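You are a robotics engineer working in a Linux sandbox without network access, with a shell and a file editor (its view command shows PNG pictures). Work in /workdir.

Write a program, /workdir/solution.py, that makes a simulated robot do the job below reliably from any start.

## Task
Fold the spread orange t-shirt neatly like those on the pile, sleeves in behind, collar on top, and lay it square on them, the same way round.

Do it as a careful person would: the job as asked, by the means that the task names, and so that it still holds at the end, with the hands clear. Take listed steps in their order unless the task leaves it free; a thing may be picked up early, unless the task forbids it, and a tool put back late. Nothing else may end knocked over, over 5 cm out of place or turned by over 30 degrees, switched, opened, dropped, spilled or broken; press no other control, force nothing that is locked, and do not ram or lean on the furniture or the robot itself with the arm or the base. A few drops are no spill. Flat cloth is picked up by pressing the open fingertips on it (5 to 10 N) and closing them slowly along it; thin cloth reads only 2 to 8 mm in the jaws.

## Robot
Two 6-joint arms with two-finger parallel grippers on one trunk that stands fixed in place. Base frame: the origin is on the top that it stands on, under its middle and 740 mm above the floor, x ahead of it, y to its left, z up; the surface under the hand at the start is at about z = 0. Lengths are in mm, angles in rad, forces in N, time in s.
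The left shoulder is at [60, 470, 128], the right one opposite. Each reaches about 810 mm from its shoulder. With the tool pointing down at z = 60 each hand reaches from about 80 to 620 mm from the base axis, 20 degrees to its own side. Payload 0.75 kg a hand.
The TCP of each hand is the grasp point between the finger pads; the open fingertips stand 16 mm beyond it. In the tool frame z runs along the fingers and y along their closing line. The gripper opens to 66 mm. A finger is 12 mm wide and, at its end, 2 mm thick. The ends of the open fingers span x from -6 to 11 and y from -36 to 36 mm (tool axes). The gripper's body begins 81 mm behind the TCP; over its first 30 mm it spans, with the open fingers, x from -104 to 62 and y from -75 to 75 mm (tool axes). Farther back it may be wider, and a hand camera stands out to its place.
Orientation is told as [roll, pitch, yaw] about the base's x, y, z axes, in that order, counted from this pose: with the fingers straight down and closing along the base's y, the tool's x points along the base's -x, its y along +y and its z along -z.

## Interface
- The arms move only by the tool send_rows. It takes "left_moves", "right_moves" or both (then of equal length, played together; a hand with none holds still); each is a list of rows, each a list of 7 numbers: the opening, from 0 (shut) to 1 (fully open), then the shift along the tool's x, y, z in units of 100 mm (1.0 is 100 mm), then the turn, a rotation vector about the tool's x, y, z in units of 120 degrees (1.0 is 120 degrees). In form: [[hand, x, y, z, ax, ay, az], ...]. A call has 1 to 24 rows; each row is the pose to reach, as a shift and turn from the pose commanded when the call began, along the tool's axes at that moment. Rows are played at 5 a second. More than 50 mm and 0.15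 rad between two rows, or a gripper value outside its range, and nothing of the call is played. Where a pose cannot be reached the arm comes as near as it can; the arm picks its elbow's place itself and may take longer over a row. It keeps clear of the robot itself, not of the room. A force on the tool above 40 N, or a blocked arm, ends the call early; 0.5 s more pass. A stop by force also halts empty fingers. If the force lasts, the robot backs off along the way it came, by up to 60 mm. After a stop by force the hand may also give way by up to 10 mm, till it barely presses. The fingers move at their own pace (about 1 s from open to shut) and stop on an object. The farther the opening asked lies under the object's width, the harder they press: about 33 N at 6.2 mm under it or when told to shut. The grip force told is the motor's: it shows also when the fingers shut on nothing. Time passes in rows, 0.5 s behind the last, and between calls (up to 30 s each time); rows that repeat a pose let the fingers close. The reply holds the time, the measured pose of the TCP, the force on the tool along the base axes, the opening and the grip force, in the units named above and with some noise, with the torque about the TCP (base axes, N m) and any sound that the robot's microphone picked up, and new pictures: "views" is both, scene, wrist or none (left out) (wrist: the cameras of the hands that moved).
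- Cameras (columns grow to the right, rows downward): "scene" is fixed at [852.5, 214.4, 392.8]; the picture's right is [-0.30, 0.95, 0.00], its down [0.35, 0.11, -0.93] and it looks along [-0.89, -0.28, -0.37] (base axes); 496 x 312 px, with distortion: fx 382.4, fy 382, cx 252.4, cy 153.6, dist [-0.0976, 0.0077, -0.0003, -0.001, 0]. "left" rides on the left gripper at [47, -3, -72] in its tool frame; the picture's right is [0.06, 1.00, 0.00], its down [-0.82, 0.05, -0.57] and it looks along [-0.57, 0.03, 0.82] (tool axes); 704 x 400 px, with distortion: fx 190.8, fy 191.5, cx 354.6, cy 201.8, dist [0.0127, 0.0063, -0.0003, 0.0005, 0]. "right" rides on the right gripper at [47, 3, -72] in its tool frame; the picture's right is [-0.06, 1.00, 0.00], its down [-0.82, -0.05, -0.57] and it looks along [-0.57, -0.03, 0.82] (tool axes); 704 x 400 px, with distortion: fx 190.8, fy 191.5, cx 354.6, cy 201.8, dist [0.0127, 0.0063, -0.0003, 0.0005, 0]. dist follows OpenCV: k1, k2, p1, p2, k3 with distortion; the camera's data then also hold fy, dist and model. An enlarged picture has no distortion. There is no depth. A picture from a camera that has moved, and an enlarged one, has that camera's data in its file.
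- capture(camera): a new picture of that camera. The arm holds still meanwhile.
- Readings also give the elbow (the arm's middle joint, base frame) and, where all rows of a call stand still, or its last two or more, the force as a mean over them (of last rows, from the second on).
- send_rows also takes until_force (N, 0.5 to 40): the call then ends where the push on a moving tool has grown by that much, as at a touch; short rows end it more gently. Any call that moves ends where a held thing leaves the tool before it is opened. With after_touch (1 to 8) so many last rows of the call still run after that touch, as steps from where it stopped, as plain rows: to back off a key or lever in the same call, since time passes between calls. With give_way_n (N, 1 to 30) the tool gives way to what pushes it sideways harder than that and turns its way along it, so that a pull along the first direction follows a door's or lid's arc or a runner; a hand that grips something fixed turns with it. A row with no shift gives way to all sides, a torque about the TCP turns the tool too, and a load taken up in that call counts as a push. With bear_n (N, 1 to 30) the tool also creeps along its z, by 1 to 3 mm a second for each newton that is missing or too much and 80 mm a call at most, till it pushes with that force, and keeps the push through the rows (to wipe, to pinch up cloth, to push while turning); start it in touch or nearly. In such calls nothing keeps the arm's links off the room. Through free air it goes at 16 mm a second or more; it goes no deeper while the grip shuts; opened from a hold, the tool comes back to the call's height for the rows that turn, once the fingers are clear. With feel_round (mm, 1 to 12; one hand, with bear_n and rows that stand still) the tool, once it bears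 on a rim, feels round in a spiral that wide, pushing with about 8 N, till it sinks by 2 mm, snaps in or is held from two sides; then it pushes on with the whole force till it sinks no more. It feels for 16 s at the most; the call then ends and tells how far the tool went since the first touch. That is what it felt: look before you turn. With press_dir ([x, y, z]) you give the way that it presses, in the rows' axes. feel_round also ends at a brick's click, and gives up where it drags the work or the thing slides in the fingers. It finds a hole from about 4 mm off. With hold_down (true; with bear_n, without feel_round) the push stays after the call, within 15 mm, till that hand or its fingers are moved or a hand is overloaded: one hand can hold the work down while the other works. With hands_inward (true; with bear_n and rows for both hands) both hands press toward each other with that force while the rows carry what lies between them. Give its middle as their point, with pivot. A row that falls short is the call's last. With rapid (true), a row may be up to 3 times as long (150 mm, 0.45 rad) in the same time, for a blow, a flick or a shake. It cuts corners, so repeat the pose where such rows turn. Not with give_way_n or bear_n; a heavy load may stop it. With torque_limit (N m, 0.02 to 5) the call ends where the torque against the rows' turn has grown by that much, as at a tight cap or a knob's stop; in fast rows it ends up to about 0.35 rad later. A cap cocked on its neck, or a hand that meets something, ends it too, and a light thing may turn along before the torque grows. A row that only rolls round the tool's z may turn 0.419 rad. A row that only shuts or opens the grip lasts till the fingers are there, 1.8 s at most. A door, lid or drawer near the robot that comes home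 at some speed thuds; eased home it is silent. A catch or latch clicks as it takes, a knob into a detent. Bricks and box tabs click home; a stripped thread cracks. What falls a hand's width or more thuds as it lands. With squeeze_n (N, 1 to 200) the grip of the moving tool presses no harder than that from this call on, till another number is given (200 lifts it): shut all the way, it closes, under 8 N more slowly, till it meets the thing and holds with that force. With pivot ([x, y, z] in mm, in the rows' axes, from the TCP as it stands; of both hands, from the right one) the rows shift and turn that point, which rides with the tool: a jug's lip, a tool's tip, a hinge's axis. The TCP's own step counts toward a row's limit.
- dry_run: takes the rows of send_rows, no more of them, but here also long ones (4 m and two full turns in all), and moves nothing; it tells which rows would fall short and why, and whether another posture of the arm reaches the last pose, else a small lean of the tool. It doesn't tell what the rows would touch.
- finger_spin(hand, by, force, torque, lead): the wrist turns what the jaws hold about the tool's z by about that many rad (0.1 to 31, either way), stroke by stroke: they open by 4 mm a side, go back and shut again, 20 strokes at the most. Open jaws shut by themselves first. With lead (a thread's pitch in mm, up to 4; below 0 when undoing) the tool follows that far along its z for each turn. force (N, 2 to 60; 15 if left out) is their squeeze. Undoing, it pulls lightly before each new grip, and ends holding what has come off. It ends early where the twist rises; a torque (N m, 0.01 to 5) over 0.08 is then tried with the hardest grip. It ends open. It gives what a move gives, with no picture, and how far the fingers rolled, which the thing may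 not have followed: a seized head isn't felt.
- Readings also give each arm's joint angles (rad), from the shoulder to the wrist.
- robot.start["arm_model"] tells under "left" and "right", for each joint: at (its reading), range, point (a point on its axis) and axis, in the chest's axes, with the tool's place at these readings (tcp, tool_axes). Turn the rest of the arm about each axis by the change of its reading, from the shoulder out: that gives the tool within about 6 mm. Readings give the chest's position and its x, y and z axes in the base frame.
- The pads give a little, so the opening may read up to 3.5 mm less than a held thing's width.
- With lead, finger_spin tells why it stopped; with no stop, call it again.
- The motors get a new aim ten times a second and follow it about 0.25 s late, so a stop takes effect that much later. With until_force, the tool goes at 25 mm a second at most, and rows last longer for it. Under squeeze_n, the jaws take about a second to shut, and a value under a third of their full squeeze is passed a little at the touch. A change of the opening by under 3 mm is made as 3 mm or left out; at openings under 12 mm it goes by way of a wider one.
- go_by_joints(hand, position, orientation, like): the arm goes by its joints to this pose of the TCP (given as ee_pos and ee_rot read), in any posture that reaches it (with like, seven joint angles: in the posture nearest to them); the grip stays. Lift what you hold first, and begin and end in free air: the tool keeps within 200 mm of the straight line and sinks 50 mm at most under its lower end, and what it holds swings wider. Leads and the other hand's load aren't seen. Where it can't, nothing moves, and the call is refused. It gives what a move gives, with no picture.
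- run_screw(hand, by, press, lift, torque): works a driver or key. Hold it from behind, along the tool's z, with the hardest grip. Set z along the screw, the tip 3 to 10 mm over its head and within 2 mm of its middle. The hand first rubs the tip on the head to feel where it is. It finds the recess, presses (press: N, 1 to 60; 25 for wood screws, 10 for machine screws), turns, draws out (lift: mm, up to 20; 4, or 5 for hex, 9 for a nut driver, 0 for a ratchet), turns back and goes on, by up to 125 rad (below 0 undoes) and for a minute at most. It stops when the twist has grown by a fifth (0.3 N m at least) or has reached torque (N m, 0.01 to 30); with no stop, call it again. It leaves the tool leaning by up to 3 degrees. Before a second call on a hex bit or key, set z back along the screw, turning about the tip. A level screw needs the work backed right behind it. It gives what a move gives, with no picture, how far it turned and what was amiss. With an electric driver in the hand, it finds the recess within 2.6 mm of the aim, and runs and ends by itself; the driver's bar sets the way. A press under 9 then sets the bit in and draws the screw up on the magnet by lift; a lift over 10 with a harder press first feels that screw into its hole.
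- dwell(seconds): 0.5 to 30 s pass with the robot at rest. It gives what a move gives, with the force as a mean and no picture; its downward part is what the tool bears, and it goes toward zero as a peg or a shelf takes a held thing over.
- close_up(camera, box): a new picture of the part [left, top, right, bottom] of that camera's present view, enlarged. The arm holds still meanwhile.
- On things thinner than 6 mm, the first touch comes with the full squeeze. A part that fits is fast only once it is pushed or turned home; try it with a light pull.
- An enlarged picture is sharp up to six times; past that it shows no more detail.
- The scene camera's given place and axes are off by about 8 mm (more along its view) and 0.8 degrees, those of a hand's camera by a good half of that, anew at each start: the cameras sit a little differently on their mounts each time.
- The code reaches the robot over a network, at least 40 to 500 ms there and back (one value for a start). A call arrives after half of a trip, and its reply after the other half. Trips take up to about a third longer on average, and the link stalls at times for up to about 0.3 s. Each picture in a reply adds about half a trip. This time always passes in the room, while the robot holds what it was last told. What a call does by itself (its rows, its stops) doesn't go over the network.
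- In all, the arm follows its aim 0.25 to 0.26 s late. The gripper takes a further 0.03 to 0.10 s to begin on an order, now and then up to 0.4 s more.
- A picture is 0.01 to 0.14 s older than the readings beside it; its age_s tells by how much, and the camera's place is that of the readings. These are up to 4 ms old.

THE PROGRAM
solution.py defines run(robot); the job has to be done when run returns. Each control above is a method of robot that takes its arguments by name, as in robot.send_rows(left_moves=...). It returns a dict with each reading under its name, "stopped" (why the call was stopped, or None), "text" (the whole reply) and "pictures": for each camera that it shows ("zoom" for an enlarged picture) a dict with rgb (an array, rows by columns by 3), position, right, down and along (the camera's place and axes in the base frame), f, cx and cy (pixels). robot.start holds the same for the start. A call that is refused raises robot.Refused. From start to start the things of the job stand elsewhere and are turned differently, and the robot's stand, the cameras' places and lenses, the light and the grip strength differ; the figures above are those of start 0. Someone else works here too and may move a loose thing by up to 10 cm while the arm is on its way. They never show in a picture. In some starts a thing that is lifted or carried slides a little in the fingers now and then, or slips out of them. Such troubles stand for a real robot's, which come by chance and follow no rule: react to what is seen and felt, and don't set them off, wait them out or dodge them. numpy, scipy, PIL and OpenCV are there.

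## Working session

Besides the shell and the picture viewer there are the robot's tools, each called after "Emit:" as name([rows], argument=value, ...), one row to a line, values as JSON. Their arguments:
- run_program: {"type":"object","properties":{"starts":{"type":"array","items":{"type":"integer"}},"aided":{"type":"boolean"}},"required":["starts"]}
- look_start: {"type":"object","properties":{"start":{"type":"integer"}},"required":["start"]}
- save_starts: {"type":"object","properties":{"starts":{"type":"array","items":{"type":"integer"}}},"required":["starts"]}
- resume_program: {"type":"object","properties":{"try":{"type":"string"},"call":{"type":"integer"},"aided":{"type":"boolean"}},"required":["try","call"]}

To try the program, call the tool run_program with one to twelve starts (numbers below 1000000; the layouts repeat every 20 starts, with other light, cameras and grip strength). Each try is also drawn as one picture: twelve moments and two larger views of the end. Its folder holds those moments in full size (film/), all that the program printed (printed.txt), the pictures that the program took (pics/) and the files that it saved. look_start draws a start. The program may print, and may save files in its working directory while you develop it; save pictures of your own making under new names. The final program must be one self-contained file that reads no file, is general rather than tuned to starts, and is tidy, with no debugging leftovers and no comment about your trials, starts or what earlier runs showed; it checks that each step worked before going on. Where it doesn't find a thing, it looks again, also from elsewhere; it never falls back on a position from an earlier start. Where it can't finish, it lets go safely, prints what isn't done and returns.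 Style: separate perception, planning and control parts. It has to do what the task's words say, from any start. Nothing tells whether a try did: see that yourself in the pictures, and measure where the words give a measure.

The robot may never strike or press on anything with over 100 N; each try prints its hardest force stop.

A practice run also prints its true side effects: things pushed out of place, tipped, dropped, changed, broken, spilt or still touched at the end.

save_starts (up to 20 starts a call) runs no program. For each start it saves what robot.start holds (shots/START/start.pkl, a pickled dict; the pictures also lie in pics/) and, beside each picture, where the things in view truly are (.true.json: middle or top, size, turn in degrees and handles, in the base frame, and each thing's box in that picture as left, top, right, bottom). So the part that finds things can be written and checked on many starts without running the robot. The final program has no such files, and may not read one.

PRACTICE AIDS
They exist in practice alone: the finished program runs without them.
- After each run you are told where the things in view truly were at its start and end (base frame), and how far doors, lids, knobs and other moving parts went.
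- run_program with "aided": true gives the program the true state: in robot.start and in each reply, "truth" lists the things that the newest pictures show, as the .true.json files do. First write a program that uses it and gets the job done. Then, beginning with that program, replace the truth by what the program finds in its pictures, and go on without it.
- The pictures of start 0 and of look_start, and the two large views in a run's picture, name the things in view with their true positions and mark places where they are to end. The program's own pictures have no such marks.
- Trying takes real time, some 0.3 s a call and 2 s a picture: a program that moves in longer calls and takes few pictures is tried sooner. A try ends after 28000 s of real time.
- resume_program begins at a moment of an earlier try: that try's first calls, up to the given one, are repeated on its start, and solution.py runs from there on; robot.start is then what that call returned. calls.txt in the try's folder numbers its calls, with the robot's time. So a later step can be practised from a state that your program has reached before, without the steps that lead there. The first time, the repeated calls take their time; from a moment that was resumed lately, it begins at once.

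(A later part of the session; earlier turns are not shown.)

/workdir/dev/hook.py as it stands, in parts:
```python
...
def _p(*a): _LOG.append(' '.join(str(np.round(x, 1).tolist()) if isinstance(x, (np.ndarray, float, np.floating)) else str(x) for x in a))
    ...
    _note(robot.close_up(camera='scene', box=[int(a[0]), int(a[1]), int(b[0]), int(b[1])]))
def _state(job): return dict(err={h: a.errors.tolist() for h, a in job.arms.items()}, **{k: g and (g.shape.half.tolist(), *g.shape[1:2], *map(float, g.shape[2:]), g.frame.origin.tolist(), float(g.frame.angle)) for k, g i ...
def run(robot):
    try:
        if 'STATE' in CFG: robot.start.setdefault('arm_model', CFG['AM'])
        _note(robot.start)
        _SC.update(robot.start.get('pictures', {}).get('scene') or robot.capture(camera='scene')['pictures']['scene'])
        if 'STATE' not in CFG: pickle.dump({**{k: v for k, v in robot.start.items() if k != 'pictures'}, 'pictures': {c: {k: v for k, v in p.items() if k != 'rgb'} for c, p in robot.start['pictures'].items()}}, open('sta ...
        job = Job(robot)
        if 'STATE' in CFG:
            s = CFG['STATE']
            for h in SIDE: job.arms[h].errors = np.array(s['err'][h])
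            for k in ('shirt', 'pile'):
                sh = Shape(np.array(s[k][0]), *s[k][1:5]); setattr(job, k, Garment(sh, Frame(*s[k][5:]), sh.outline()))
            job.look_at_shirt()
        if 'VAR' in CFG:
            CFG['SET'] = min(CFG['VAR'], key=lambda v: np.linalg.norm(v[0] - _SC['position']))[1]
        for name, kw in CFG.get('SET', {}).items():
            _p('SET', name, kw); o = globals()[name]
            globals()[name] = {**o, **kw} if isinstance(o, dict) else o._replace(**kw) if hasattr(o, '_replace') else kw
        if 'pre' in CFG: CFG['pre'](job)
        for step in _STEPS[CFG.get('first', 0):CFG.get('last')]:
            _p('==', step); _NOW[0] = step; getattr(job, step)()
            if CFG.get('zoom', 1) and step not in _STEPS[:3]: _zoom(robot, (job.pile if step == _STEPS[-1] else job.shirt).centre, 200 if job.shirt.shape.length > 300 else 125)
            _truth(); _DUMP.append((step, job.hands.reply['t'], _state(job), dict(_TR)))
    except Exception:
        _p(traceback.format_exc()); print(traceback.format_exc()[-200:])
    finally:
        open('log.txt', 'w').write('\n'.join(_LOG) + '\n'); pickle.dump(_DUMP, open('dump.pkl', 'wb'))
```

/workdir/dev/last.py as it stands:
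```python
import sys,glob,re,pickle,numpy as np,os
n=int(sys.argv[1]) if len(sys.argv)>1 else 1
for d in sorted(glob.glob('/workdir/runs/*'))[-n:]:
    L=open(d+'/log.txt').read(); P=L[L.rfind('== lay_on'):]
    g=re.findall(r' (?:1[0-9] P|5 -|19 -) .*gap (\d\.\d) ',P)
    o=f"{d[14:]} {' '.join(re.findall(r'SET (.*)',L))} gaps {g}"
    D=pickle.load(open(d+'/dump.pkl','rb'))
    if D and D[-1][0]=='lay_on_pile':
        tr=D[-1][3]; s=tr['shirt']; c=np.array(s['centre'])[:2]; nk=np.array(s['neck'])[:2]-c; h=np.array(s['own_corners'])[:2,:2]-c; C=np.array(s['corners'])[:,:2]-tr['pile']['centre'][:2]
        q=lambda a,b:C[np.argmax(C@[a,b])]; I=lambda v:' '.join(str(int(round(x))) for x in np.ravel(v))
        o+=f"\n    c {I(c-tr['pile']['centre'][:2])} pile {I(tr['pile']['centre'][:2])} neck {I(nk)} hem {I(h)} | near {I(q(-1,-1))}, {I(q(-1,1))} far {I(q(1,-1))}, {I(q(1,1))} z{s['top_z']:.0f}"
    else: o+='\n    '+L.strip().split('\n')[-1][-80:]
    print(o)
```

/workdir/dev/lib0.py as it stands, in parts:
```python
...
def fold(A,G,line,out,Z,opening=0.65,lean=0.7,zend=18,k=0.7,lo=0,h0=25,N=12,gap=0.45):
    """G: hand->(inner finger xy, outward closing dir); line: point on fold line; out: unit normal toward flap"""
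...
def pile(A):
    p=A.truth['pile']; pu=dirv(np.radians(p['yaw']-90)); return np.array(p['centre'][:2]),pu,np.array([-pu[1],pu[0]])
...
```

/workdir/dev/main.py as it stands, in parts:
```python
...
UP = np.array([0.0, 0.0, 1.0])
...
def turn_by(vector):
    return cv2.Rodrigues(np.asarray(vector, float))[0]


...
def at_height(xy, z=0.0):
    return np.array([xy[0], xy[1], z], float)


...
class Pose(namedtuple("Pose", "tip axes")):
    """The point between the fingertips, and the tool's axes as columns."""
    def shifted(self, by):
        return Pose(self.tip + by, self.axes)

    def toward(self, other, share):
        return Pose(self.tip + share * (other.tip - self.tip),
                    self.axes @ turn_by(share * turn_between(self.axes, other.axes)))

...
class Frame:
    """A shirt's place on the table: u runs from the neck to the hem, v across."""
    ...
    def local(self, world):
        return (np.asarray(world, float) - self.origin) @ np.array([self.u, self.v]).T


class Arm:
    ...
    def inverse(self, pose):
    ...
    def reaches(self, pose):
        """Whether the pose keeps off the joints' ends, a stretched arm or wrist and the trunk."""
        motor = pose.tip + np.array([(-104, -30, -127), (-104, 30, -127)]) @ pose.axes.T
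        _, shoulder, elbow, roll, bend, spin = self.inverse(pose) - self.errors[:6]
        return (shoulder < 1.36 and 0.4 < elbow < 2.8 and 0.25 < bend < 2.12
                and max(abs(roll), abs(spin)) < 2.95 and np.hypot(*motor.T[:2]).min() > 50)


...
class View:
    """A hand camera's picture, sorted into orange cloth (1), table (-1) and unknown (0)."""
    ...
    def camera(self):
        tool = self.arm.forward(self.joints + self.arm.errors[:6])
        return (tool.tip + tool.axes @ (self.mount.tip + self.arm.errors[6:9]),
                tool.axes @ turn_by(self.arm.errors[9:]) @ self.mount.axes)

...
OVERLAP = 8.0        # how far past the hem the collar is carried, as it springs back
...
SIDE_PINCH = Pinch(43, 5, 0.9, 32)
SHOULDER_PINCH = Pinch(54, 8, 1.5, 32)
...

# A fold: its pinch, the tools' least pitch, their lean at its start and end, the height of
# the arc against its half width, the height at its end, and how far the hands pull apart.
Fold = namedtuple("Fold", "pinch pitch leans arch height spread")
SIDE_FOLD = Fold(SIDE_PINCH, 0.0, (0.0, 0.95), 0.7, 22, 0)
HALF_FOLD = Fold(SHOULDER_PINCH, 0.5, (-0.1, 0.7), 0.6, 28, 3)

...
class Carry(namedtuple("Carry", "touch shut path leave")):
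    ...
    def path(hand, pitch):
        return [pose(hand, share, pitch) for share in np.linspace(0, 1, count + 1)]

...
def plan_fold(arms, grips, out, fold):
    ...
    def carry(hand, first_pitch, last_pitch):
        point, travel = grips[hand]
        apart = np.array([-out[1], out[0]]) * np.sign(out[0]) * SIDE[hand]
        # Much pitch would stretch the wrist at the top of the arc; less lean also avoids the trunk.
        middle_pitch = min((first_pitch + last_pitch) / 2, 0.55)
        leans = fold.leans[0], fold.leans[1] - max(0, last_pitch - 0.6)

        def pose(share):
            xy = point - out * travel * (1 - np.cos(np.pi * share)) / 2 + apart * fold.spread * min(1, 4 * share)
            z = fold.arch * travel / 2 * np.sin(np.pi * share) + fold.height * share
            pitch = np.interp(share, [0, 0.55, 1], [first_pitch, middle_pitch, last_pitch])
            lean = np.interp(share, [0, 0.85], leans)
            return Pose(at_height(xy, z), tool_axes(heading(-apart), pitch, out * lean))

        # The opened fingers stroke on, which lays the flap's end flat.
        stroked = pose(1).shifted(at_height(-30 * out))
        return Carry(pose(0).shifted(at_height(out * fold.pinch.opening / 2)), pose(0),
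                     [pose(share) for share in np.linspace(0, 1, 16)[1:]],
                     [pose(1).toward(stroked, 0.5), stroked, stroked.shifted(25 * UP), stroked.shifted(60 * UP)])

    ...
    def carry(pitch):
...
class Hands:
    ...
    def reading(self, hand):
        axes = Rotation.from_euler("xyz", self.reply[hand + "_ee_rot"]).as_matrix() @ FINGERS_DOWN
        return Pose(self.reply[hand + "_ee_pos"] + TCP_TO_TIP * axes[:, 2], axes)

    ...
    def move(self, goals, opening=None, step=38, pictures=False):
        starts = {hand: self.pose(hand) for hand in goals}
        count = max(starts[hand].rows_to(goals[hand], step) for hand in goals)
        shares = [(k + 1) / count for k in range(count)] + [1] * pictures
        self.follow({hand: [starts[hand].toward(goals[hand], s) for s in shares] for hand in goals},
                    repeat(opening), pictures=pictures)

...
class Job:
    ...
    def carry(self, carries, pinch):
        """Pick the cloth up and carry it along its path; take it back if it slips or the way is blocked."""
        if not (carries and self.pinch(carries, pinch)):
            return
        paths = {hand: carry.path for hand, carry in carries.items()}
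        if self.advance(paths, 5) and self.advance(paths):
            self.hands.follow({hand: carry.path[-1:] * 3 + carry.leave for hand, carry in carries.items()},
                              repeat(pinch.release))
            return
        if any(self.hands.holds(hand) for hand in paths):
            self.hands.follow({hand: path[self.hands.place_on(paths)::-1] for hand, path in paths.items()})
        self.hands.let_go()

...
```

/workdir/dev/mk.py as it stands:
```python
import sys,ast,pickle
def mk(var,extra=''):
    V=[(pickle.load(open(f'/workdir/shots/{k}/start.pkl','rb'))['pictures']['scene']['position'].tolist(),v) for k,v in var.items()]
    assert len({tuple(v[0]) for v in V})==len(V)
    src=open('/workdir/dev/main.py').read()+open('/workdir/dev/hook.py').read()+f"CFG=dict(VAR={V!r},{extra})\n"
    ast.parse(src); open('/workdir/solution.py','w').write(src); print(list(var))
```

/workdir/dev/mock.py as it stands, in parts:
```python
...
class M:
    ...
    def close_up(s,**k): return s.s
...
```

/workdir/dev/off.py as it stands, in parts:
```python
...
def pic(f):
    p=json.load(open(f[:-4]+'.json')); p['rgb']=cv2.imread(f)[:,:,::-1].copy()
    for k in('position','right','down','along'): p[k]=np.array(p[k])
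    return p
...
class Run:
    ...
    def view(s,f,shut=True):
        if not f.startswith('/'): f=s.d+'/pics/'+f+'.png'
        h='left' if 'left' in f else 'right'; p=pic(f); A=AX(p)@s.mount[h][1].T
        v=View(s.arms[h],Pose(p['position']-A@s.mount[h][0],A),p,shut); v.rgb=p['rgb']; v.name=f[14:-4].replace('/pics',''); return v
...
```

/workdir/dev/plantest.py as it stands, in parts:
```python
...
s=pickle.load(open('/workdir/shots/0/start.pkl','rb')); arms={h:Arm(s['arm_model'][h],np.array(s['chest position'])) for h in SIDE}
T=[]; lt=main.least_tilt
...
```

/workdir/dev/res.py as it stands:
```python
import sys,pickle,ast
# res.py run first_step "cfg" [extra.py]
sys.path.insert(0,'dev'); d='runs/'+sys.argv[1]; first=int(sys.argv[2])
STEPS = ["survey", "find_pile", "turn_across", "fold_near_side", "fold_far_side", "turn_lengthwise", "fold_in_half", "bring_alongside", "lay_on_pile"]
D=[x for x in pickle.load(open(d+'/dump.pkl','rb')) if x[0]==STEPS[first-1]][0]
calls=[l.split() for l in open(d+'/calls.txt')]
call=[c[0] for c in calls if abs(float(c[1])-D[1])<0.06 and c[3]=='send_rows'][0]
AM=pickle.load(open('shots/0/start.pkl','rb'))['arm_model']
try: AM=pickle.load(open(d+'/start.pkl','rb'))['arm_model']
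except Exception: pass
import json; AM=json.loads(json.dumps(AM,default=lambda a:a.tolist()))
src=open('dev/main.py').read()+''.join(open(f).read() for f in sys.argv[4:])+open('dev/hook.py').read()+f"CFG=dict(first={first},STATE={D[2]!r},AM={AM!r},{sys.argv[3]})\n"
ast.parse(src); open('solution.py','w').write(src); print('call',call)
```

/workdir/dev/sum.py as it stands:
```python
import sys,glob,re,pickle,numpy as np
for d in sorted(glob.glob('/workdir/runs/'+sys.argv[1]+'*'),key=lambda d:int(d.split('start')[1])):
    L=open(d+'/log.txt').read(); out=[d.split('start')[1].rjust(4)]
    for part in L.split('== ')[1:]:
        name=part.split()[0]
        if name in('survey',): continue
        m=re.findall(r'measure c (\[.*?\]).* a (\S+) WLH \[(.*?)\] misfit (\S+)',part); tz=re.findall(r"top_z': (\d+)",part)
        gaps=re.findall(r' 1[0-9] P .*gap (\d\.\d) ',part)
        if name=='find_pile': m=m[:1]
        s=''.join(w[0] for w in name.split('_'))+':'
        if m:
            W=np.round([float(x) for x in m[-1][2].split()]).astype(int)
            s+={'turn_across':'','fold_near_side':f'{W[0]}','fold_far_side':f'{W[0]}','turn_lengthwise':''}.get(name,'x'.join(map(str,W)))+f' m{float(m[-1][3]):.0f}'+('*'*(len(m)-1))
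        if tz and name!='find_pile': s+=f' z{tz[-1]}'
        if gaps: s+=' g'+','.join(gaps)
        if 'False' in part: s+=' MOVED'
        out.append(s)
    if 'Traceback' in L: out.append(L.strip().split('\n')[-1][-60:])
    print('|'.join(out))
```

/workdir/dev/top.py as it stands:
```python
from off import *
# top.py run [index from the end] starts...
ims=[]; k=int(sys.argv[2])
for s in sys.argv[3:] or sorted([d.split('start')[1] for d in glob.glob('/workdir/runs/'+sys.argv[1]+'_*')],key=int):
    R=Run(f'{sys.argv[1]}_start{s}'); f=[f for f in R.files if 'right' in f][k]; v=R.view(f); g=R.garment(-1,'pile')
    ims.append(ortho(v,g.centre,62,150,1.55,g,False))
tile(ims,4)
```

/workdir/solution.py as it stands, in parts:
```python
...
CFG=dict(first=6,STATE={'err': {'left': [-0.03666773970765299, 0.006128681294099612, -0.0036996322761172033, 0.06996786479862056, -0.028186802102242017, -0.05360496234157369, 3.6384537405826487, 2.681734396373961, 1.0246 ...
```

Emit:
resume_program(try="039_start6", call=35, aided=true)

```text
start 6: the program ran to its end; ended at 133 s after 23 calls; force stops 0; side effects: none; picture: runs/040_start6/film.png
truly, at the start (base frame, mm): orange t-shirt middle [390.0, 55.0, 2.0], its own corners (two of the hem, then the upper outer ends) [[623.0, 219.0, 2.0], [619.0, -114.0, 2.0], [272.0, -196.0, 3.0], [278.0, 309.0, 3.0]], the middle of its top edge [187.0, 58.0, 2.0], 100% lying open; folded orange t-shirt middle [437.0, -347.0, 31.0], turned 91.0 degrees; folded orange t-shirt middle [439.0, -350.0, 10.0], turned 89.0 degrees
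truly, at the end (base frame, mm): orange t-shirt middle [238.0, -5.0, 13.0], its own corners (two of the hem, then the upper outer ends) [[127.0, -42.0, 12.0], [127.0, 30.0, 13.0], [228.0, -22.0, 10.0], [238.0, 20.0, 5.0]], the middle of its top edge [140.0, -2.0, 9.0], 27% lying open
```

```bash
cd /workdir && d=$(ls -d runs/* | tail -1); grep -E "REL|13 P|TRUTH" $d/log.txt | cut -c1-150; ls $d/pics | grep png | tr '\n' ' '
```

```text
   REL neck [202.0, 1.0, -5.0] hem [[-228.0, -37.0, 5.0], [-229.0, 31.0, 10.0]] c [345.0, -6.0, 7.0] 24.0
   REL neck [202.0, 2.0, -5.0] hem [[-228.0, -37.0, 5.0], [-229.0, 31.0, 10.0]] c [345.0, -6.0, 7.0] 25.0
  113.1 l 13 P [509.1, 64.2, 2.6] err [6.0, -1.1, 4.8] F [5.6, -1.3, 6.8] gap 2.3 
  113.1 r 13 P [510.2, -71.9, 2.6] err [7.0, 0.2, 5.9] F [6.7, 3.3, 7.2] gap 4.4 
   REL neck [185.0, 0.0, 3.0] hem [[-226.0, -36.0, 5.0], [-226.0, 33.0, 10.0]] c [353.0, -6.0, 7.0] 24.0
   REL neck [92.0, 0.0, 81.0] hem [[-208.0, -36.0, -7.0], [-208.0, 33.0, -2.0]] c [335.0, -6.0, 19.0] 114.0
   REL neck [-82.0, 0.0, 26.0] hem [[-111.0, -36.0, -1.0], [-111.0, 36.0, 1.0]] c [238.0, -6.0, 13.0] 50.0
   REL neck [-92.0, 6.0, 19.0] hem [[-112.0, -37.0, 0.0], [-112.0, 36.0, 2.0]] c [239.0, -5.0, 13.0] 55.0
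   REL neck [-98.0, 3.0, -4.0] hem [[-111.0, -37.0, -1.0], [-111.0, 35.0, 0.0]] c [238.0, -5.0, 13.0] 35.0
   REL neck [-98.0, 3.0, -4.0] hem [[-111.0, -37.0, -1.0], [-111.0, 35.0, 0.0]] c [238.0, -5.0, 13.0] 35.0
   TRUTH {'corners': [[333, 85, 23], [124, 87, 11], [130, -102, 13], [334, -93, 16]], 'top_z': 35, 'own_corners': [[127, -42, 12], [127, 30, 13], [228
050_left.png 050_right.png 052_scene.png 053_left.png 053_right.png 054_left.png 054_right.png 055_zoom.png 058_zoom.png 060_zoom.png 061_left.png 062_right.png 063_left.png 063_right.png 065_zoom.png 066_left.png 066_right.png 067_zoom.png 068_left.png 068_right.png 069_zoom.png 070_left.png 070_right.png 072_zoom.png 073_left.png 073_right.png 074_zoom.png 075_left.png 075_right.png 077_right.png 078_zoom.png 
```

```bash
cd /workdir/runs/040_start6/pics && python3 - <<'E'
import cv2,numpy as np
rows=[]
for names in (['054_right','062_right','066_right','068_right','070_right'],['058_zoom','060_zoom','067_zoom','069_zoom','072_zoom']):
    ims=[]
    for n in names:
        im=cv2.imread(n+'.png'); c=im if 'zoom' in n else im[40:260,215:495]
        c=cv2.resize(c,(360,283),interpolation=cv2.INTER_AREA); cv2.putText(c,n,(5,20),0,.6,(0,0,255),2); ims.append(c)
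    rows.append(np.hstack(ims))
cv2.imwrite('/tmp/a.png',np.vstack(rows))
E
```

```text
(no output)
```

View /tmp/a.png

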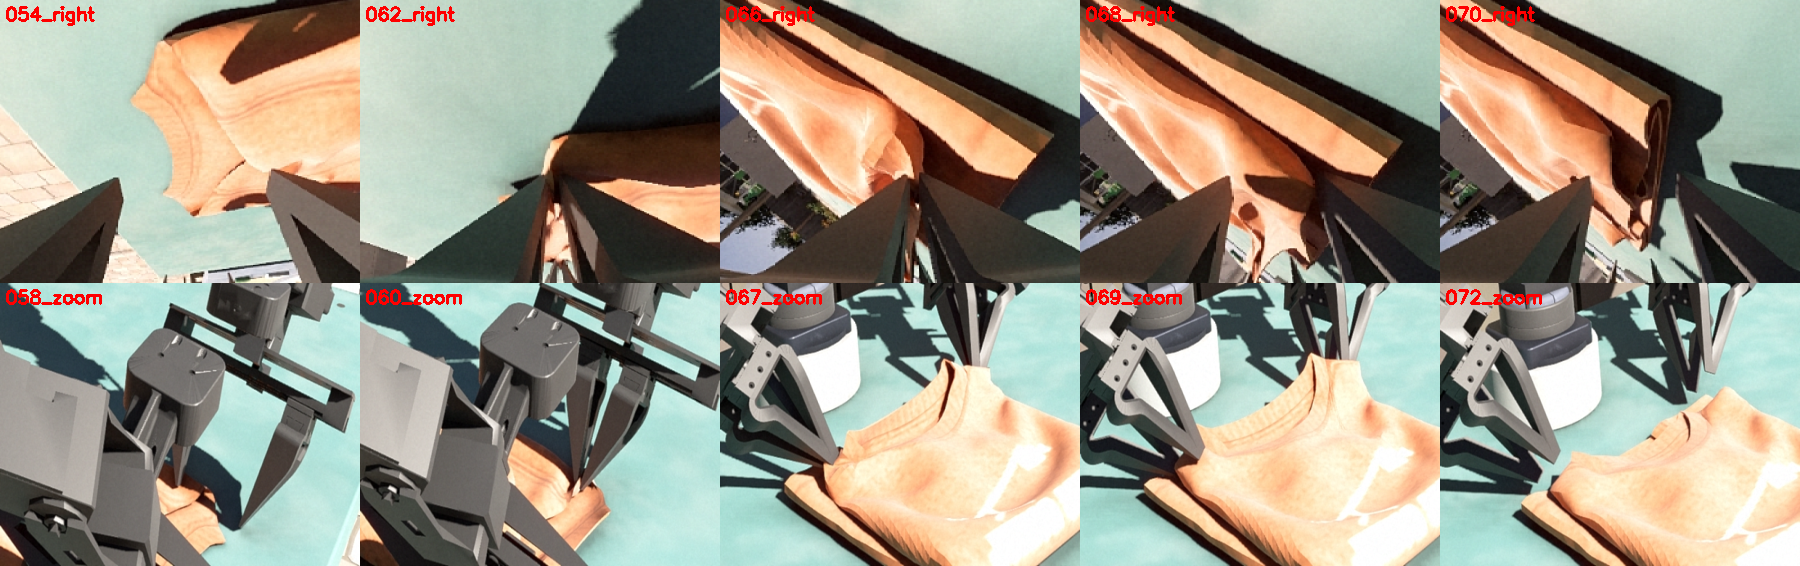

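```bash
cd /workdir && cp dev/main.py dev/main_039.py && python3 - <<'E'
p='dev/main.py'; s=open(p).read()
def rep(a,b):
    global s
    assert s.count(a)==1,(s.count(a),a); s=s.replace(a,b)
rep('''        stroked = pose(1).shifted(at_height(-30 * out))
''','''        stroke = [pose(1).shifted(at_height(-30 * out, -fold.dip) * share) for share in (0.25, 0.5, 0.75, 1, 1)]
''')
rep("[pose(1).toward(stroked, 0.5), stroked, stroked.shifted(25 * UP), stroked.shifted(60 * UP)])","stroke + [stroke[-1].shifted(up * UP) for up in (25, 60)])")
rep('''# A fold: its pinch, the tools' least pitch, their lean at its start and end, the height of
# the arc against its half width, the height at its end, and how far the hands pull apart.
Fold = namedtuple("Fold", "pinch pitch leans arch height spread")
SIDE_FOLD = Fold(SIDE_PINCH, 0.0, (0.0, 0.95), 0.7, 22, 0)
HALF_FOLD = Fold(SHOULDER_PINCH, 0.5, (-0.1, 0.7), 0.6, 28, 3)''','''# A fold: its pinch, the tools' least pitch, their lean at its start and end, the height of the arc
# against its half width, the height at its end, the dip after that, and how far the hands pull apart.
Fold = namedtuple("Fold", "pinch pitch leans arch height dip spread")
SIDE_FOLD = Fold(SIDE_PINCH, 0.0, (0.0, 0.95), 0.7, 22, 0, 0)
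HALF_FOLD = Fold(SHOULDER_PINCH, 0.5, (-0.1, 0.7), 0.6, 28, 6, 3)''')
rep("carry.path[-1:] * 3 + carry.leave","carry.path[-1:] * 5 + carry.leave")
open(p,'w').write(s)
p='dev/hook.py'; s=open(p).read()
rep("def _state(job)",'''def _gauge(job):
    H = job.hands; arm = job.arms['right']; c = job.pile.centre; out = {}
    v = View(arm, H.reading('right'), H.reply['pictures']['right'], True); M = turn_by(arm.errors[9:]) @ v.mount.axes
    for name, right, down, off, tilt in (('near', (0, 1, 0), (1, 0, 0), (-110, 0), 0.), ('far', (0, 1, 0), (1, 0, 0), (95, 0), 0.), ('left', (-1, 0, 0), (0, 1, 0), (0, 95), .1), ('right', (-1, 0, 0), (0, 1, 0), (0, -95), .1)):
        A = turn_by(.0175 * UP) @ np.array([right, down, (0, 0, -1)], float).T @ turn_by([tilt, 0, 0]); T = A @ M.T
        pose = Pose(at_height(c + off, 360) - T @ (v.mount.tip + arm.errors[6:9]), T)
        if not arm.reaches(pose): _p('gauge unreachable', name, arm.inverse(pose)); continue
        H.move({'right': pose}, 3); r = H.reply = H.robot.close_up(camera='right', box=[160, 10, 550, 390]); pic = r['pictures']['zoom']
        place, axes = View(arm, H.reading('right'), pic, True).camera()
        for t in r['truth']:
            k = 'shirt' if t['name'] == 'orange t-shirt' else 'pile' if t['centre'][2] > 20 else None
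            if not k: continue
            row = t['box'][1 if name in ('near', 'right') else 3]; ray = axes @ [0, (row - pic['cy']) / pic['f'], 1]
            P = place + ray * (50 - place[2]) / ray[2]; out[name, k] = Frame(_TR['pile']['centre'][:2], .0175).local(P[:2])[0 if name in ('near', 'far') else 1]
    _p('GAUGE', *[f"{n} {out.get((n, 'shirt'), 0):.0f}/{out.get((n, 'pile'), 0):.0f}" for n in ('near', 'far', 'right', 'left')], f"L {out['far', 'shirt'] - out['near', 'shirt']:.0f} W {out['left', 'shirt'] - out['right', 'shirt']:.0f}")
def _state(job)''')
rep("    except Exception:\n","        if CFG.get('gauge'): _gauge(job)\n    except Exception:\n")
open(p,'w').write(s)
p='dev/last.py'; s=open(p).read()
rep("    else: o+=","        o+=' '+' '.join(re.findall('GAUGE(.*)',L))\n    else: o+=")
open(p,'w').write(s)
E
cd dev && python3 t7.py; cat > t11.py <<'E'
from off import *
R=Run('039_start6'); v=R.view(R.files[-1]); arm=R.arms['right']; M = turn_by(arm.errors[9:]) @ v.mount.axes
for c in (np.array([437,-347]),np.array([437,-297])):
  for name, right, down, off, tilt in (('near', (0, 1, 0), (1, 0, 0), (-110, 0), 0.), ('far', (0, 1, 0), (1, 0, 0), (95, 0), 0.), ('left', (-1, 0, 0), (0, 1, 0), (0, 95), .1), ('right', (-1, 0, 0), (0, 1, 0), (0, -95), .1)):
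    A = np.array([right, down, (0, 0, -1)], float).T @ turn_by([tilt, 0, 0]); T = A @ M.T
    pose = Pose(at_height(c + off, 360) - T @ (v.mount.tip + arm.errors[6:9]), T); print(name,np.linalg.det(A),arm.reaches(pose),arm.inverse(pose),T[:,2])
E
python3 t11.py; cd ..; python3 dev/res.py 039_start6 9 "gauge=1"
```

```text
[ 298.32 -129.48]
[ 316.4  -129.48]
[ 203.4  -129.48]
1111111 1111111 1011111 1111111 1111111 1111111 1111111 1111111 1111111 1011111 1111111 1111111 1111111 1111111 near 1.0 False [0.3 0.4 1.1 0.2 2.2 0.4] [-0.6  0.  -0.8]
far 1.0 False [0.2 1.1 0.  0.3 2.6 0.3] [-0.6  0.  -0.8]
left 1.0000000000000002 False [ 0.7  0.8  0.4 -0.7  2.3 -1.2] [-0.  -0.7 -0.8]
right 1.0000000000000002 True [ 0.4  0.4  1.2 -0.7  1.9 -1.4] [-0.  -0.7 -0.8]
near 1.0 False [0.4 0.4 1.  0.3 2.2 0.5] [-0.6  0.  -0.8]
far 1.0 False [0.3 1.1 0.  0.3 2.6 0.5] [-0.6  0.  -0.8]
left 1.0000000000000002 False [ 0.8  1.1  0.  -0.8  2.5 -1.4] [-0.  -0.7 -0.8]
right 1.0000000000000002 True [ 0.5  0.4  1.1 -0.7  2.  -1.3] [-0.  -0.7 -0.8]
call 59
```

```bash
cd /workdir/dev && sed -i 's/turn_by(\[tilt, 0, 0\]); T = A/turn_by([-.65, 0, 0]); T = A/' t11.py hook.py && python3 t11.py; cd ..; python3 - <<'E'
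import sys; sys.path.insert(0,'dev')
from mk import mk
mk({s:dict(OVERLAP=o) for s,o in zip([0,3,7,5,6,46,8,9,10,2,12,13],[-12]*4+[-2]*4+[8,8,20,20])},'zoom=0,gauge=1')
E
```

```text
near 1.0 True [ 0.4  0.1  1.2 -0.   1.8  0.3] [ 0.  0. -1.]
far 1.0 False [ 0.2  1.   0.  -0.   2.1  0.2] [ 0.  0. -1.]
left 1.0 True [ 0.6  0.7  0.5  0.   2.  -1. ] [-0.  0. -1.]
right 1.0 True [ 0.2  0.3  1.   0.   1.8 -1.4] [-0.  0. -1.]
near 1.0 True [ 0.5  0.2  1.1 -0.   1.8  0.5] [ 0.  0. -1.]
far 1.0 False [ 0.3  1.   0.  -0.   2.1  0.3] [ 0.  0. -1.]
left 1.0 False [ 0.7  0.9  0.   0.   2.2 -0.9] [-0.  0. -1.]
right 1.0 True [ 0.3  0.4  0.9  0.   1.8 -1.3] [-0.  0. -1.]
[0, 3, 7, 5, 6, 46, 8, 9, 10, 2, 12, 13]
```

```bash
cd /workdir/dev && sed -i 's/c + off, 360)/c + off, 280)/' t11.py hook.py && python3 t11.py | cut -c1-15 | tr '\n' ' '; cd ..; python3 - <<'E'
import sys; sys.path.insert(0,'dev')
from mk import mk
mk({s:dict(OVERLAP=o) for s,o in zip([0,3,7,5,6,46,8,9,10,2,12,13],[-12]*4+[-2]*4+[8,8,20,20])},'zoom=0,gauge=1')
E
```

```text
near 1.0 True [ far 1.0 False [ left 1.0 True [ right 1.0 True  near 1.0 True [ far 1.0 False [ left 1.0 True [ right 1.0 True  [0, 3, 7, 5, 6, 46, 8, 9, 10, 2, 12, 13]
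```

Emit:
run_program(starts=[0,3,7,5,6,46,8,9,10,2,12,13], aided=true)

```text
start 0: the program ran to its end; ended at 175 s after 61 calls; force stops 0; side effects: none; picture: runs/041_start0/film.png
truly, at the start (base frame, mm): orange t-shirt middle [374.0, 69.0, 2.0], its own corners (two of the hem, then the upper outer ends) [[608.0, 232.0, 2.0], [603.0, -101.0, 2.0], [255.0, -181.0, 3.0], [263.0, 323.0, 3.0]], the middle of its top edge [171.0, 72.0, 2.0], 100% lying open; folded orange t-shirt middle [437.0, -347.0, 31.0], turned 91.0 degrees; folded orange t-shirt middle [439.0, -350.0, 10.0], turned 89.0 degrees
truly, at the end (base frame, mm): orange t-shirt middle [448.0, -348.0, 55.0], its own corners (two of the hem, then the upper outer ends) [[343.0, -378.0, 64.0], [334.0, -306.0, 52.0], [443.0, -377.0, 55.0], [468.0, -348.0, 46.0]], the middle of its top edge [350.0, -352.0, 57.0], 27% lying open; folded orange t-shirt middle [437.0, -347.0, 31.0], turned 91.0 degrees; folded orange t-shirt middle [439.0, -350.0, 10.0], turned 89.0 degrees
, in reading
    axes = Rotation.from_euler("xyz", self.reply[hand + "_ee_rot"]).as_matrix() @ FINGERS_DOWN
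                                      ~~~~~~~~~~^^^^^^^^^^^^^^^^^^
KeyError: 'right_ee_rot'

start 3: the program ran to its end; ended at 176 s after 61 calls; force stops 0; side effects: none; picture: runs/041_start3/film.png
truly, at the start (base frame, mm): orange t-shirt middle [341.0, 117.0, 2.0], its own corners (two of the hem, then the upper outer ends) [[577.0, 278.0, 2.0], [568.0, -55.0, 2.0], [219.0, -132.0, 3.0], [233.0, 372.0, 3.0]], the middle of its top edge [138.0, 122.0, 2.0], 100% lying open; folded orange t-shirt middle [437.0, -297.0, 31.0], turned 91.0 degrees; folded orange t-shirt middle [439.0, -300.0, 10.0], turned 89.0 degrees
truly, at the end (base frame, mm): orange t-shirt middle [448.0, -300.0, 56.0], its own corners (two of the hem, then the upper outer ends) [[342.0, -331.0, 50.0], [330.0, -267.0, 59.0], [436.0, -324.0, 59.0], [431.0, -255.0, 51.0]], the middle of its top edge [350.0, -305.0, 60.0], 26% lying open; folded orange t-shirt middle [437.0, -297.0, 31.0], turned 91.0 degrees; folded orange t-shirt middle [439.0, -300.0, 10.0], turned 89.0 degrees
, in reading
    axes = Rotation.from_euler("xyz", self.reply[hand + "_ee_rot"]).as_matrix() @ FINGERS_DOWN
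                                      ~~~~~~~~~~^^^^^^^^^^^^^^^^^^
KeyError: 'right_ee_rot'

start 7: the program ran to its end; ended at 212 s after 62 calls; force stops 0; side effects: none; picture: runs/041_start7/film.png
truly, at the start (base frame, mm): orange t-shirt middle [333.0, 154.0, 2.0], its own corners (two of the hem, then the upper outer ends) [[542.0, 348.0, 2.0], [583.0, 17.0, 2.0], [250.0, -110.0, 3.0], [188.0, 391.0, 3.0]], the middle of its top edge [132.0, 130.0, 2.0], 100% lying open; folded orange t-shirt middle [437.0, -297.0, 31.0], turned 91.0 degrees; folded orange t-shirt middle [439.0, -300.0, 10.0], turned 89.0 degrees
truly, at the end (base frame, mm): orange t-shirt middle [453.0, -299.0, 55.0], its own corners (two of the hem, then the upper outer ends) [[346.0, -345.0, 48.0], [337.0, -266.0, 67.0], [445.0, -323.0, 50.0], [430.0, -253.0, 53.0]], the middle of its top edge [356.0, -300.0, 62.0], 26% lying open; folded orange t-shirt middle [437.0, -297.0, 31.0], turned 91.0 degrees; folded orange t-shirt middle [439.0, -300.0, 10.0], turned 89.0 degrees
, in reading
    axes = Rotation.from_euler("xyz", self.reply[hand + "_ee_rot"]).as_matrix() @ FINGERS_DOWN
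                                      ~~~~~~~~~~^^^^^^^^^^^^^^^^^^
KeyError: 'right_ee_rot'

start 5: the program ran to its end; ended at 188 s after 62 calls; force stops 0; side effects: none; picture: runs/041_start5/film.png
truly, at the start (base frame, mm): orange t-shirt middle [352.0, 139.0, 2.0], its own corners (two of the hem, then the upper outer ends) [[577.0, 314.0, 2.0], [590.0, -18.0, 2.0], [247.0, -118.0, 3.0], [227.0, 386.0, 3.0]], the middle of its top edge [149.0, 131.0, 2.0], 100% lying open; folded orange t-shirt middle [437.0, -297.0, 31.0], turned 91.0 degrees; folded orange t-shirt middle [439.0, -300.0, 10.0], turned 89.0 degrees
truly, at the end (base frame, mm): orange t-shirt middle [448.0, -298.0, 55.0], its own corners (two of the hem, then the upper outer ends) [[342.0, -331.0, 46.0], [331.0, -267.0, 58.0], [443.0, -332.0, 55.0], [469.0, -310.0, 46.0]], the middle of its top edge [354.0, -311.0, 60.0], 26% lying open; folded orange t-shirt middle [437.0, -297.0, 31.0], turned 91.0 degrees; folded orange t-shirt middle [439.0, -300.0, 10.0], turned 89.0 degrees
, in reading
    axes = Rotation.from_euler("xyz", self.reply[hand + "_ee_rot"]).as_matrix() @ FINGERS_DOWN
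                                      ~~~~~~~~~~^^^^^^^^^^^^^^^^^^
KeyError: 'right_ee_rot'

start 6: the program ran to its end; ended at 181 s after 60 calls; force stops 0; side effects: none; picture: runs/041_start6/film.png
truly, at the start (base frame, mm): orange t-shirt middle [390.0, 55.0, 2.0], its own corners (two of the hem, then the upper outer ends) [[623.0, 219.0, 2.0], [619.0, -114.0, 2.0], [272.0, -196.0, 3.0], [278.0, 309.0, 3.0]], the middle of its top edge [187.0, 58.0, 2.0], 100% lying open; folded orange t-shirt middle [437.0, -347.0, 31.0], turned 91.0 degrees; folded orange t-shirt middle [439.0, -350.0, 10.0], turned 89.0 degrees
truly, at the end (base frame, mm): orange t-shirt middle [448.0, -346.0, 54.0], its own corners (two of the hem, then the upper outer ends) [[343.0, -380.0, 55.0], [339.0, -305.0, 52.0], [433.0, -375.0, 53.0], [424.0, -302.0, 51.0]], the middle of its top edge [347.0, -356.0, 51.0], 27% lying open; folded orange t-shirt middle [437.0, -350.0, 31.0], turned 91.0 degrees
, in reading
    axes = Rotation.from_euler("xyz", self.reply[hand + "_ee_rot"]).as_matrix() @ FINGERS_DOWN
                                      ~~~~~~~~~~^^^^^^^^^^^^^^^^^^
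KeyError: 'right_ee_rot'

start 46: the program ran to its end; ended at 171 s after 60 calls; force stops 0; side effects: none; picture: runs/041_start46/film.png
truly, at the start (base frame, mm): orange t-shirt middle [390.0, 55.0, 2.0], its own corners (two of the hem, then the upper outer ends) [[623.0, 219.0, 2.0], [619.0, -114.0, 2.0], [272.0, -196.0, 3.0], [278.0, 309.0, 3.0]], the middle of its top edge [187.0, 58.0, 2.0], 100% lying open; folded orange t-shirt middle [437.0, -347.0, 31.0], turned 91.0 degrees; folded orange t-shirt middle [439.0, -350.0, 10.0], turned 89.0 degrees
truly, at the end (base frame, mm): orange t-shirt middle [449.0, -349.0, 55.0], its own corners (two of the hem, then the upper outer ends) [[346.0, -381.0, 56.0], [338.0, -300.0, 55.0], [441.0, -403.0, 56.0], [437.0, -332.0, 46.0]], the middle of its top edge [351.0, -348.0, 60.0], 26% lying open; folded orange t-shirt middle [437.0, -347.0, 31.0], turned 91.0 degrees; folded orange t-shirt middle [439.0, -350.0, 10.0], turned 89.0 degrees
, in reading
    axes = Rotation.from_euler("xyz", self.reply[hand + "_ee_rot"]).as_matrix() @ FINGERS_DOWN
                                      ~~~~~~~~~~^^^^^^^^^^^^^^^^^^
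KeyError: 'right_ee_rot'

start 8: the program ran to its end; ended at 196 s after 62 calls; force stops 0; side effects: none; picture: runs/041_start8/film.png
truly, at the start (base frame, mm): orange t-shirt middle [385.0, 120.0, 2.0], its own corners (two of the hem, then the upper outer ends) [[611.0, 294.0, 2.0], [622.0, -39.0, 2.0], [278.0, -136.0, 3.0], [262.0, 368.0, 3.0]], the middle of its top edge [182.0, 113.0, 2.0], 100% lying open; folded orange t-shirt middle [437.0, -297.0, 31.0], turned 91.0 degrees; folded orange t-shirt middle [439.0, -300.0, 10.0], turned 89.0 degrees
truly, at the end (base frame, mm): orange t-shirt middle [447.0, -300.0, 55.0], its own corners (two of the hem, then the upper outer ends) [[344.0, -337.0, 49.0], [342.0, -263.0, 51.0], [429.0, -330.0, 57.0], [428.0, -242.0, 51.0]], the middle of its top edge [345.0, -305.0, 55.0], 26% lying open; folded orange t-shirt middle [437.0, -297.0, 31.0], turned 91.0 degrees; folded orange t-shirt middle [439.0, -300.0, 10.0], turned 89.0 degrees
, in reading
    axes = Rotation.from_euler("xyz", self.reply[hand + "_ee_rot"]).as_matrix() @ FINGERS_DOWN
                                      ~~~~~~~~~~^^^^^^^^^^^^^^^^^^
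KeyError: 'right_ee_rot'

start 9: the program ran to its end; ended at 192 s after 62 calls; force stops 0; side effects: none; picture: runs/041_start9/film.png
truly, at the start (base frame, mm): orange t-shirt middle [331.0, 111.0, 2.0], its own corners (two of the hem, then the upper outer ends) [[539.0, 306.0, 2.0], [582.0, -24.0, 2.0], [250.0, -154.0, 3.0], [185.0, 347.0, 3.0]], the middle of its top edge [130.0, 85.0, 2.0], 100% lying open; folded orange t-shirt middle [437.0, -297.0, 31.0], turned 91.0 degrees; folded orange t-shirt middle [439.0, -300.0, 10.0], turned 89.0 degrees
truly, at the end (base frame, mm): orange t-shirt middle [449.0, -296.0, 55.0], its own corners (two of the hem, then the upper outer ends) [[342.0, -345.0, 49.0], [335.0, -264.0, 53.0], [439.0, -314.0, 52.0], [451.0, -283.0, 46.0]], the middle of its top edge [350.0, -303.0, 60.0], 27% lying open; folded orange t-shirt middle [437.0, -299.0, 31.0], turned 91.0 degrees; folded orange t-shirt middle [439.0, -300.0, 10.0], turned 89.0 degrees
, in reading
    axes = Rotation.from_euler("xyz", self.reply[hand + "_ee_rot"]).as_matrix() @ FINGERS_DOWN
                                      ~~~~~~~~~~^^^^^^^^^^^^^^^^^^
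KeyError: 'right_ee_rot'

start 10: the program ran to its end; ended at 201 s after 61 calls; force stops 0; side effects: none; picture: runs/041_start10/film.png
truly, at the start (base frame, mm): orange t-shirt middle [332.0, 112.0, 2.0], its own corners (two of the hem, then the upper outer ends) [[581.0, 251.0, 2.0], [543.0, -80.0, 2.0], [189.0, -126.0, 3.0], [246.0, 375.0, 3.0]], the middle of its top edge [130.0, 135.0, 2.0], 100% lying open; folded orange t-shirt middle [437.0, -297.0, 31.0], turned 91.0 degrees; folded orange t-shirt middle [439.0, -300.0, 10.0], turned 89.0 degrees
truly, at the end (base frame, mm): orange t-shirt middle [446.0, -301.0, 56.0], its own corners (two of the hem, then the upper outer ends) [[342.0, -326.0, 52.0], [341.0, -255.0, 52.0], [428.0, -332.0, 58.0], [476.0, -328.0, 46.0]], the middle of its top edge [342.0, -300.0, 53.0], 26% lying open; folded orange t-shirt middle [437.0, -297.0, 31.0], turned 91.0 degrees; folded orange t-shirt middle [439.0, -300.0, 10.0], turned 89.0 degrees
, in reading
    axes = Rotation.from_euler("xyz", self.reply[hand + "_ee_rot"]).as_matrix() @ FINGERS_DOWN
                                      ~~~~~~~~~~^^^^^^^^^^^^^^^^^^
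KeyError: 'right_ee_rot'

start 2: the program ran to its end; ended at 172 s after 61 calls; force stops 0; side effects: none; picture: runs/041_start2/film.png
truly, at the start (base frame, mm): orange t-shirt middle [356.0, 129.0, 2.0], its own corners (two of the hem, then the upper outer ends) [[594.0, 286.0, 2.0], [580.0, -47.0, 2.0], [231.0, -118.0, 3.0], [252.0, 386.0, 3.0]], the middle of its top edge [153.0, 138.0, 2.0], 100% lying open; folded orange t-shirt middle [437.0, -297.0, 31.0], turned 91.0 degrees; folded orange t-shirt middle [439.0, -300.0, 10.0], turned 89.0 degrees
truly, at the end (base frame, mm): orange t-shirt middle [445.0, -300.0, 55.0], its own corners (two of the hem, then the upper outer ends) [[345.0, -329.0, 56.0], [353.0, -275.0, 51.0], [428.0, -339.0, 57.0], [456.0, -320.0, 47.0]], the middle of its top edge [340.0, -302.0, 51.0], 26% lying open; folded orange t-shirt middle [437.0, -297.0, 31.0], turned 91.0 degrees
, in reading
    axes = Rotation.from_euler("xyz", self.reply[hand + "_ee_rot"]).as_matrix() @ FINGERS_DOWN
                                      ~~~~~~~~~~^^^^^^^^^^^^^^^^^^
KeyError: 'right_ee_rot'

start 12: the program ran to its end; ended at 172 s after 61 calls; force stops 0; side effects: none; picture: runs/041_start12/film.png
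truly, at the start (base frame, mm): orange t-shirt middle [365.0, 117.0, 2.0], its own corners (two of the hem, then the upper outer ends) [[605.0, 271.0, 2.0], [587.0, -61.0, 2.0], [237.0, -129.0, 3.0], [263.0, 375.0, 3.0]], the middle of its top edge [162.0, 128.0, 2.0], 100% lying open; folded orange t-shirt middle [437.0, -297.0, 31.0], turned 91.0 degrees; folded orange t-shirt middle [439.0, -300.0, 10.0], turned 89.0 degrees
truly, at the end (base frame, mm): orange t-shirt middle [450.0, -300.0, 55.0], its own corners (two of the hem, then the upper outer ends) [[350.0, -339.0, 53.0], [354.0, -254.0, 51.0], [429.0, -329.0, 56.0], [463.0, -319.0, 47.0]], the middle of its top edge [345.0, -299.0, 49.0], 27% lying open; folded orange t-shirt middle [437.0, -297.0, 31.0], turned 91.0 degrees; folded orange t-shirt middle [439.0, -300.0, 10.0], turned 89.0 degrees
, in reading
    axes = Rotation.from_euler("xyz", self.reply[hand + "_ee_rot"]).as_matrix() @ FINGERS_DOWN
                                      ~~~~~~~~~~^^^^^^^^^^^^^^^^^^
KeyError: 'right_ee_rot'

start 13: the program ran to its end; ended at 171 s after 62 calls; force stops 0; side effects: none; picture: runs/041_start13/film.png
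truly, at the start (base frame, mm): orange t-shirt middle [332.0, 110.0, 2.0], its own corners (two of the hem, then the upper outer ends) [[551.0, 292.0, 2.0], [575.0, -40.0, 2.0], [235.0, -150.0, 3.0], [199.0, 353.0, 3.0]], the middle of its top edge [130.0, 95.0, 2.0], 100% lying open; folded orange t-shirt middle [437.0, -297.0, 31.0], turned 91.0 degrees; folded orange t-shirt middle [439.0, -300.0, 10.0], turned 89.0 degrees
truly, at the end (base frame, mm): orange t-shirt middle [447.0, -301.0, 55.0], its own corners (two of the hem, then the upper outer ends) [[352.0, -337.0, 53.0], [351.0, -257.0, 51.0], [421.0, -335.0, 52.0], [448.0, -301.0, 46.0]], the middle of its top edge [341.0, -307.0, 45.0], 27% lying open; folded orange t-shirt middle [437.0, -299.0, 31.0], turned 91.0 degrees; folded orange t-shirt middle [439.0, -300.0, 10.0], turned 89.0 degrees
, in reading
    axes = Rotation.from_euler("xyz", self.reply[hand + "_ee_rot"]).as_matrix() @ FINGERS_DOWN
                                      ~~~~~~~~~~^^^^^^^^^^^^^^^^^^
KeyError: 'right_ee_rot'
```

```bash
cd /workdir && python3 dev/last.py 12 | paste - - | sed 's/\s\+/ /g; s/041_start//; s/ | near.*\( z[0-9]\)/\1/; s/OVERLAP//'; python3 dev/sum.py 041 | sed 's/|fp.*|ffs/|ffs/; s/|tl[^|]*//' | cut -c1-230; cd dev; python3 top.py 041 -2
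```

```text
0  -12 gaps ['6.7', '6.4'] c 11 -1 pile 437 -347 neck -98 -4 hem -105 -30 -114 42 z85 
10  8 gaps ['6.1', '6.0'] c 9 -4 pile 437 -297 neck -104 1 hem -104 -25 -105 46 z79 
12  20 gaps ['7.3', '6.5'] c 13 -3 pile 437 -297 neck -105 1 hem -100 -39 -96 46 z78 
13  20 gaps ['7.0', '6.4'] c 10 -2 pile 437 -299 neck -106 -6 hem -95 -36 -96 44 z81 
2  8 gaps ['7.2', '6.8'] c 8 -3 pile 437 -297 neck -105 -2 hem -100 -29 -92 25 z80 
3  -12 gaps ['6.7', '6.3'] c 11 -3 pile 437 -297 neck -98 -5 hem -106 -31 -118 33 z86 
46  -2 gaps ['6.9', '6.6'] c 12 -2 pile 437 -347 neck -98 1 hem -103 -32 -111 49 z85 
5  -12 gaps ['5.2', '5.2'] c 11 -1 pile 437 -297 neck -94 -13 hem -106 -33 -117 31 z90 
6  -2 gaps ['6.9', '6.4'] c 11 4 pile 437 -350 neck -101 -10 hem -105 -34 -109 41 z82 
7  -12 gaps ['6.2', '6.2'] c 16 -2 pile 437 -297 neck -97 -1 hem -107 -46 -116 33 z81 
8  -2 gaps ['7.7', '6.6'] c 10 -3 pile 437 -297 neck -102 -5 hem -103 -37 -105 37 z83 
9  -2 gaps ['8.0', '7.2'] c 12 3 pile 437 -299 neck -99 -7 hem -107 -49 -114 32 z85 
   0|ffs:177 m4 z26 g3.5,2.9|fih:180x217x23 m7 z36 g3.8,5.4|ba:179x214x23 m9 z36|lop:192x214x59 m17* z85 g6.7|KeyError: 'right_ee_rot'
   2|ffs:178 m9 z24 g3.2,3.2|fih:185x204x23 m7 z35 g5.0,3.2|ba:184x208x23 m6 z35|lop:183x207x58 m17* z80 g7.2|KeyError: 'right_ee_rot'
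   3|ffs:177 m5 z24 g4.1,3.0|fih:178x219x23 m10 z43 g3.3,3.3|ba:177x220x23 m13 z42|lop:180x212x59 m13* z86 g6.7|KeyError: 'right_ee_rot'
   5|ffs:179 m4 z33 g3.1,2.8|fih:180x215x23 m10 z38 g4.2,4.5|ba:182x221x23 m7 z37|lop:191x217x55 m21* z90 g5.2|KeyError: 'right_ee_rot'
   6|ffs:178 m4 z25 g3.5,3.2|fih:182x215x23 m8 z36 g3.7,3.7|ba:181x219x23 m10 z36|lop:197x211x53 m19* z82 g6.9|KeyError: 'right_ee_rot'
   7|ffs:181 m4 z29 g3.7,6.2|fih:186x222x23 m8 z36 g4.6,3.9|ba:183x216x23 m14 z31|lop:188x216x56 m17* z81 g6.2|KeyError: 'right_ee_rot'
   8|ffs:181 m5 z29 g2.8,5.9|fih:187x215x23 m9 z36 g4.5,4.9|ba:185x215x23 m10 z36|lop:188x211x56 m15* z83 g7.7|KeyError: 'right_ee_rot'
   9|ffs:182 m3 z28 g3.6,6.4|fih:188x218x23 m8 z35 g6.0,4.4|ba:185x218x23 m10 z33|lop:192x213x52 m17* z85 g8.0|KeyError: 'right_ee_rot'
  10|ffs:173 m4 z35 g2.8,5.9|fih:185x209x23 m8 z40 g4.9,4.3|ba:182x210x23 m7 z36|lop:183x209x58 m12* z79 g6.1|KeyError: 'right_ee_rot'
  12|ffs:185 m6 z26 g3.8,5.9|fih:193x213x23 m8 z37 g4.2,3.1|ba:191x210x23 m7 z33|lop:192x217x57 m11* z78 g7.3|KeyError: 'right_ee_rot'
  13|ffs:185 m7 z26 g3.6,4.8|fih:187x207x23 m9 z39 g4.0,3.6|ba:187x203x23 m12 z38|lop:195x205x54 m20* z81 g7.0|KeyError: 'right_ee_rot'
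  46|ffs:178 m4 z30 g3.3,3.6|fih:181x216x23 m9 z37 g4.2,3.6|ba:183x213x23 m16 z37|lop:202x198x58 m29* z85 g6.9|KeyError: 'right_ee_rot'
```

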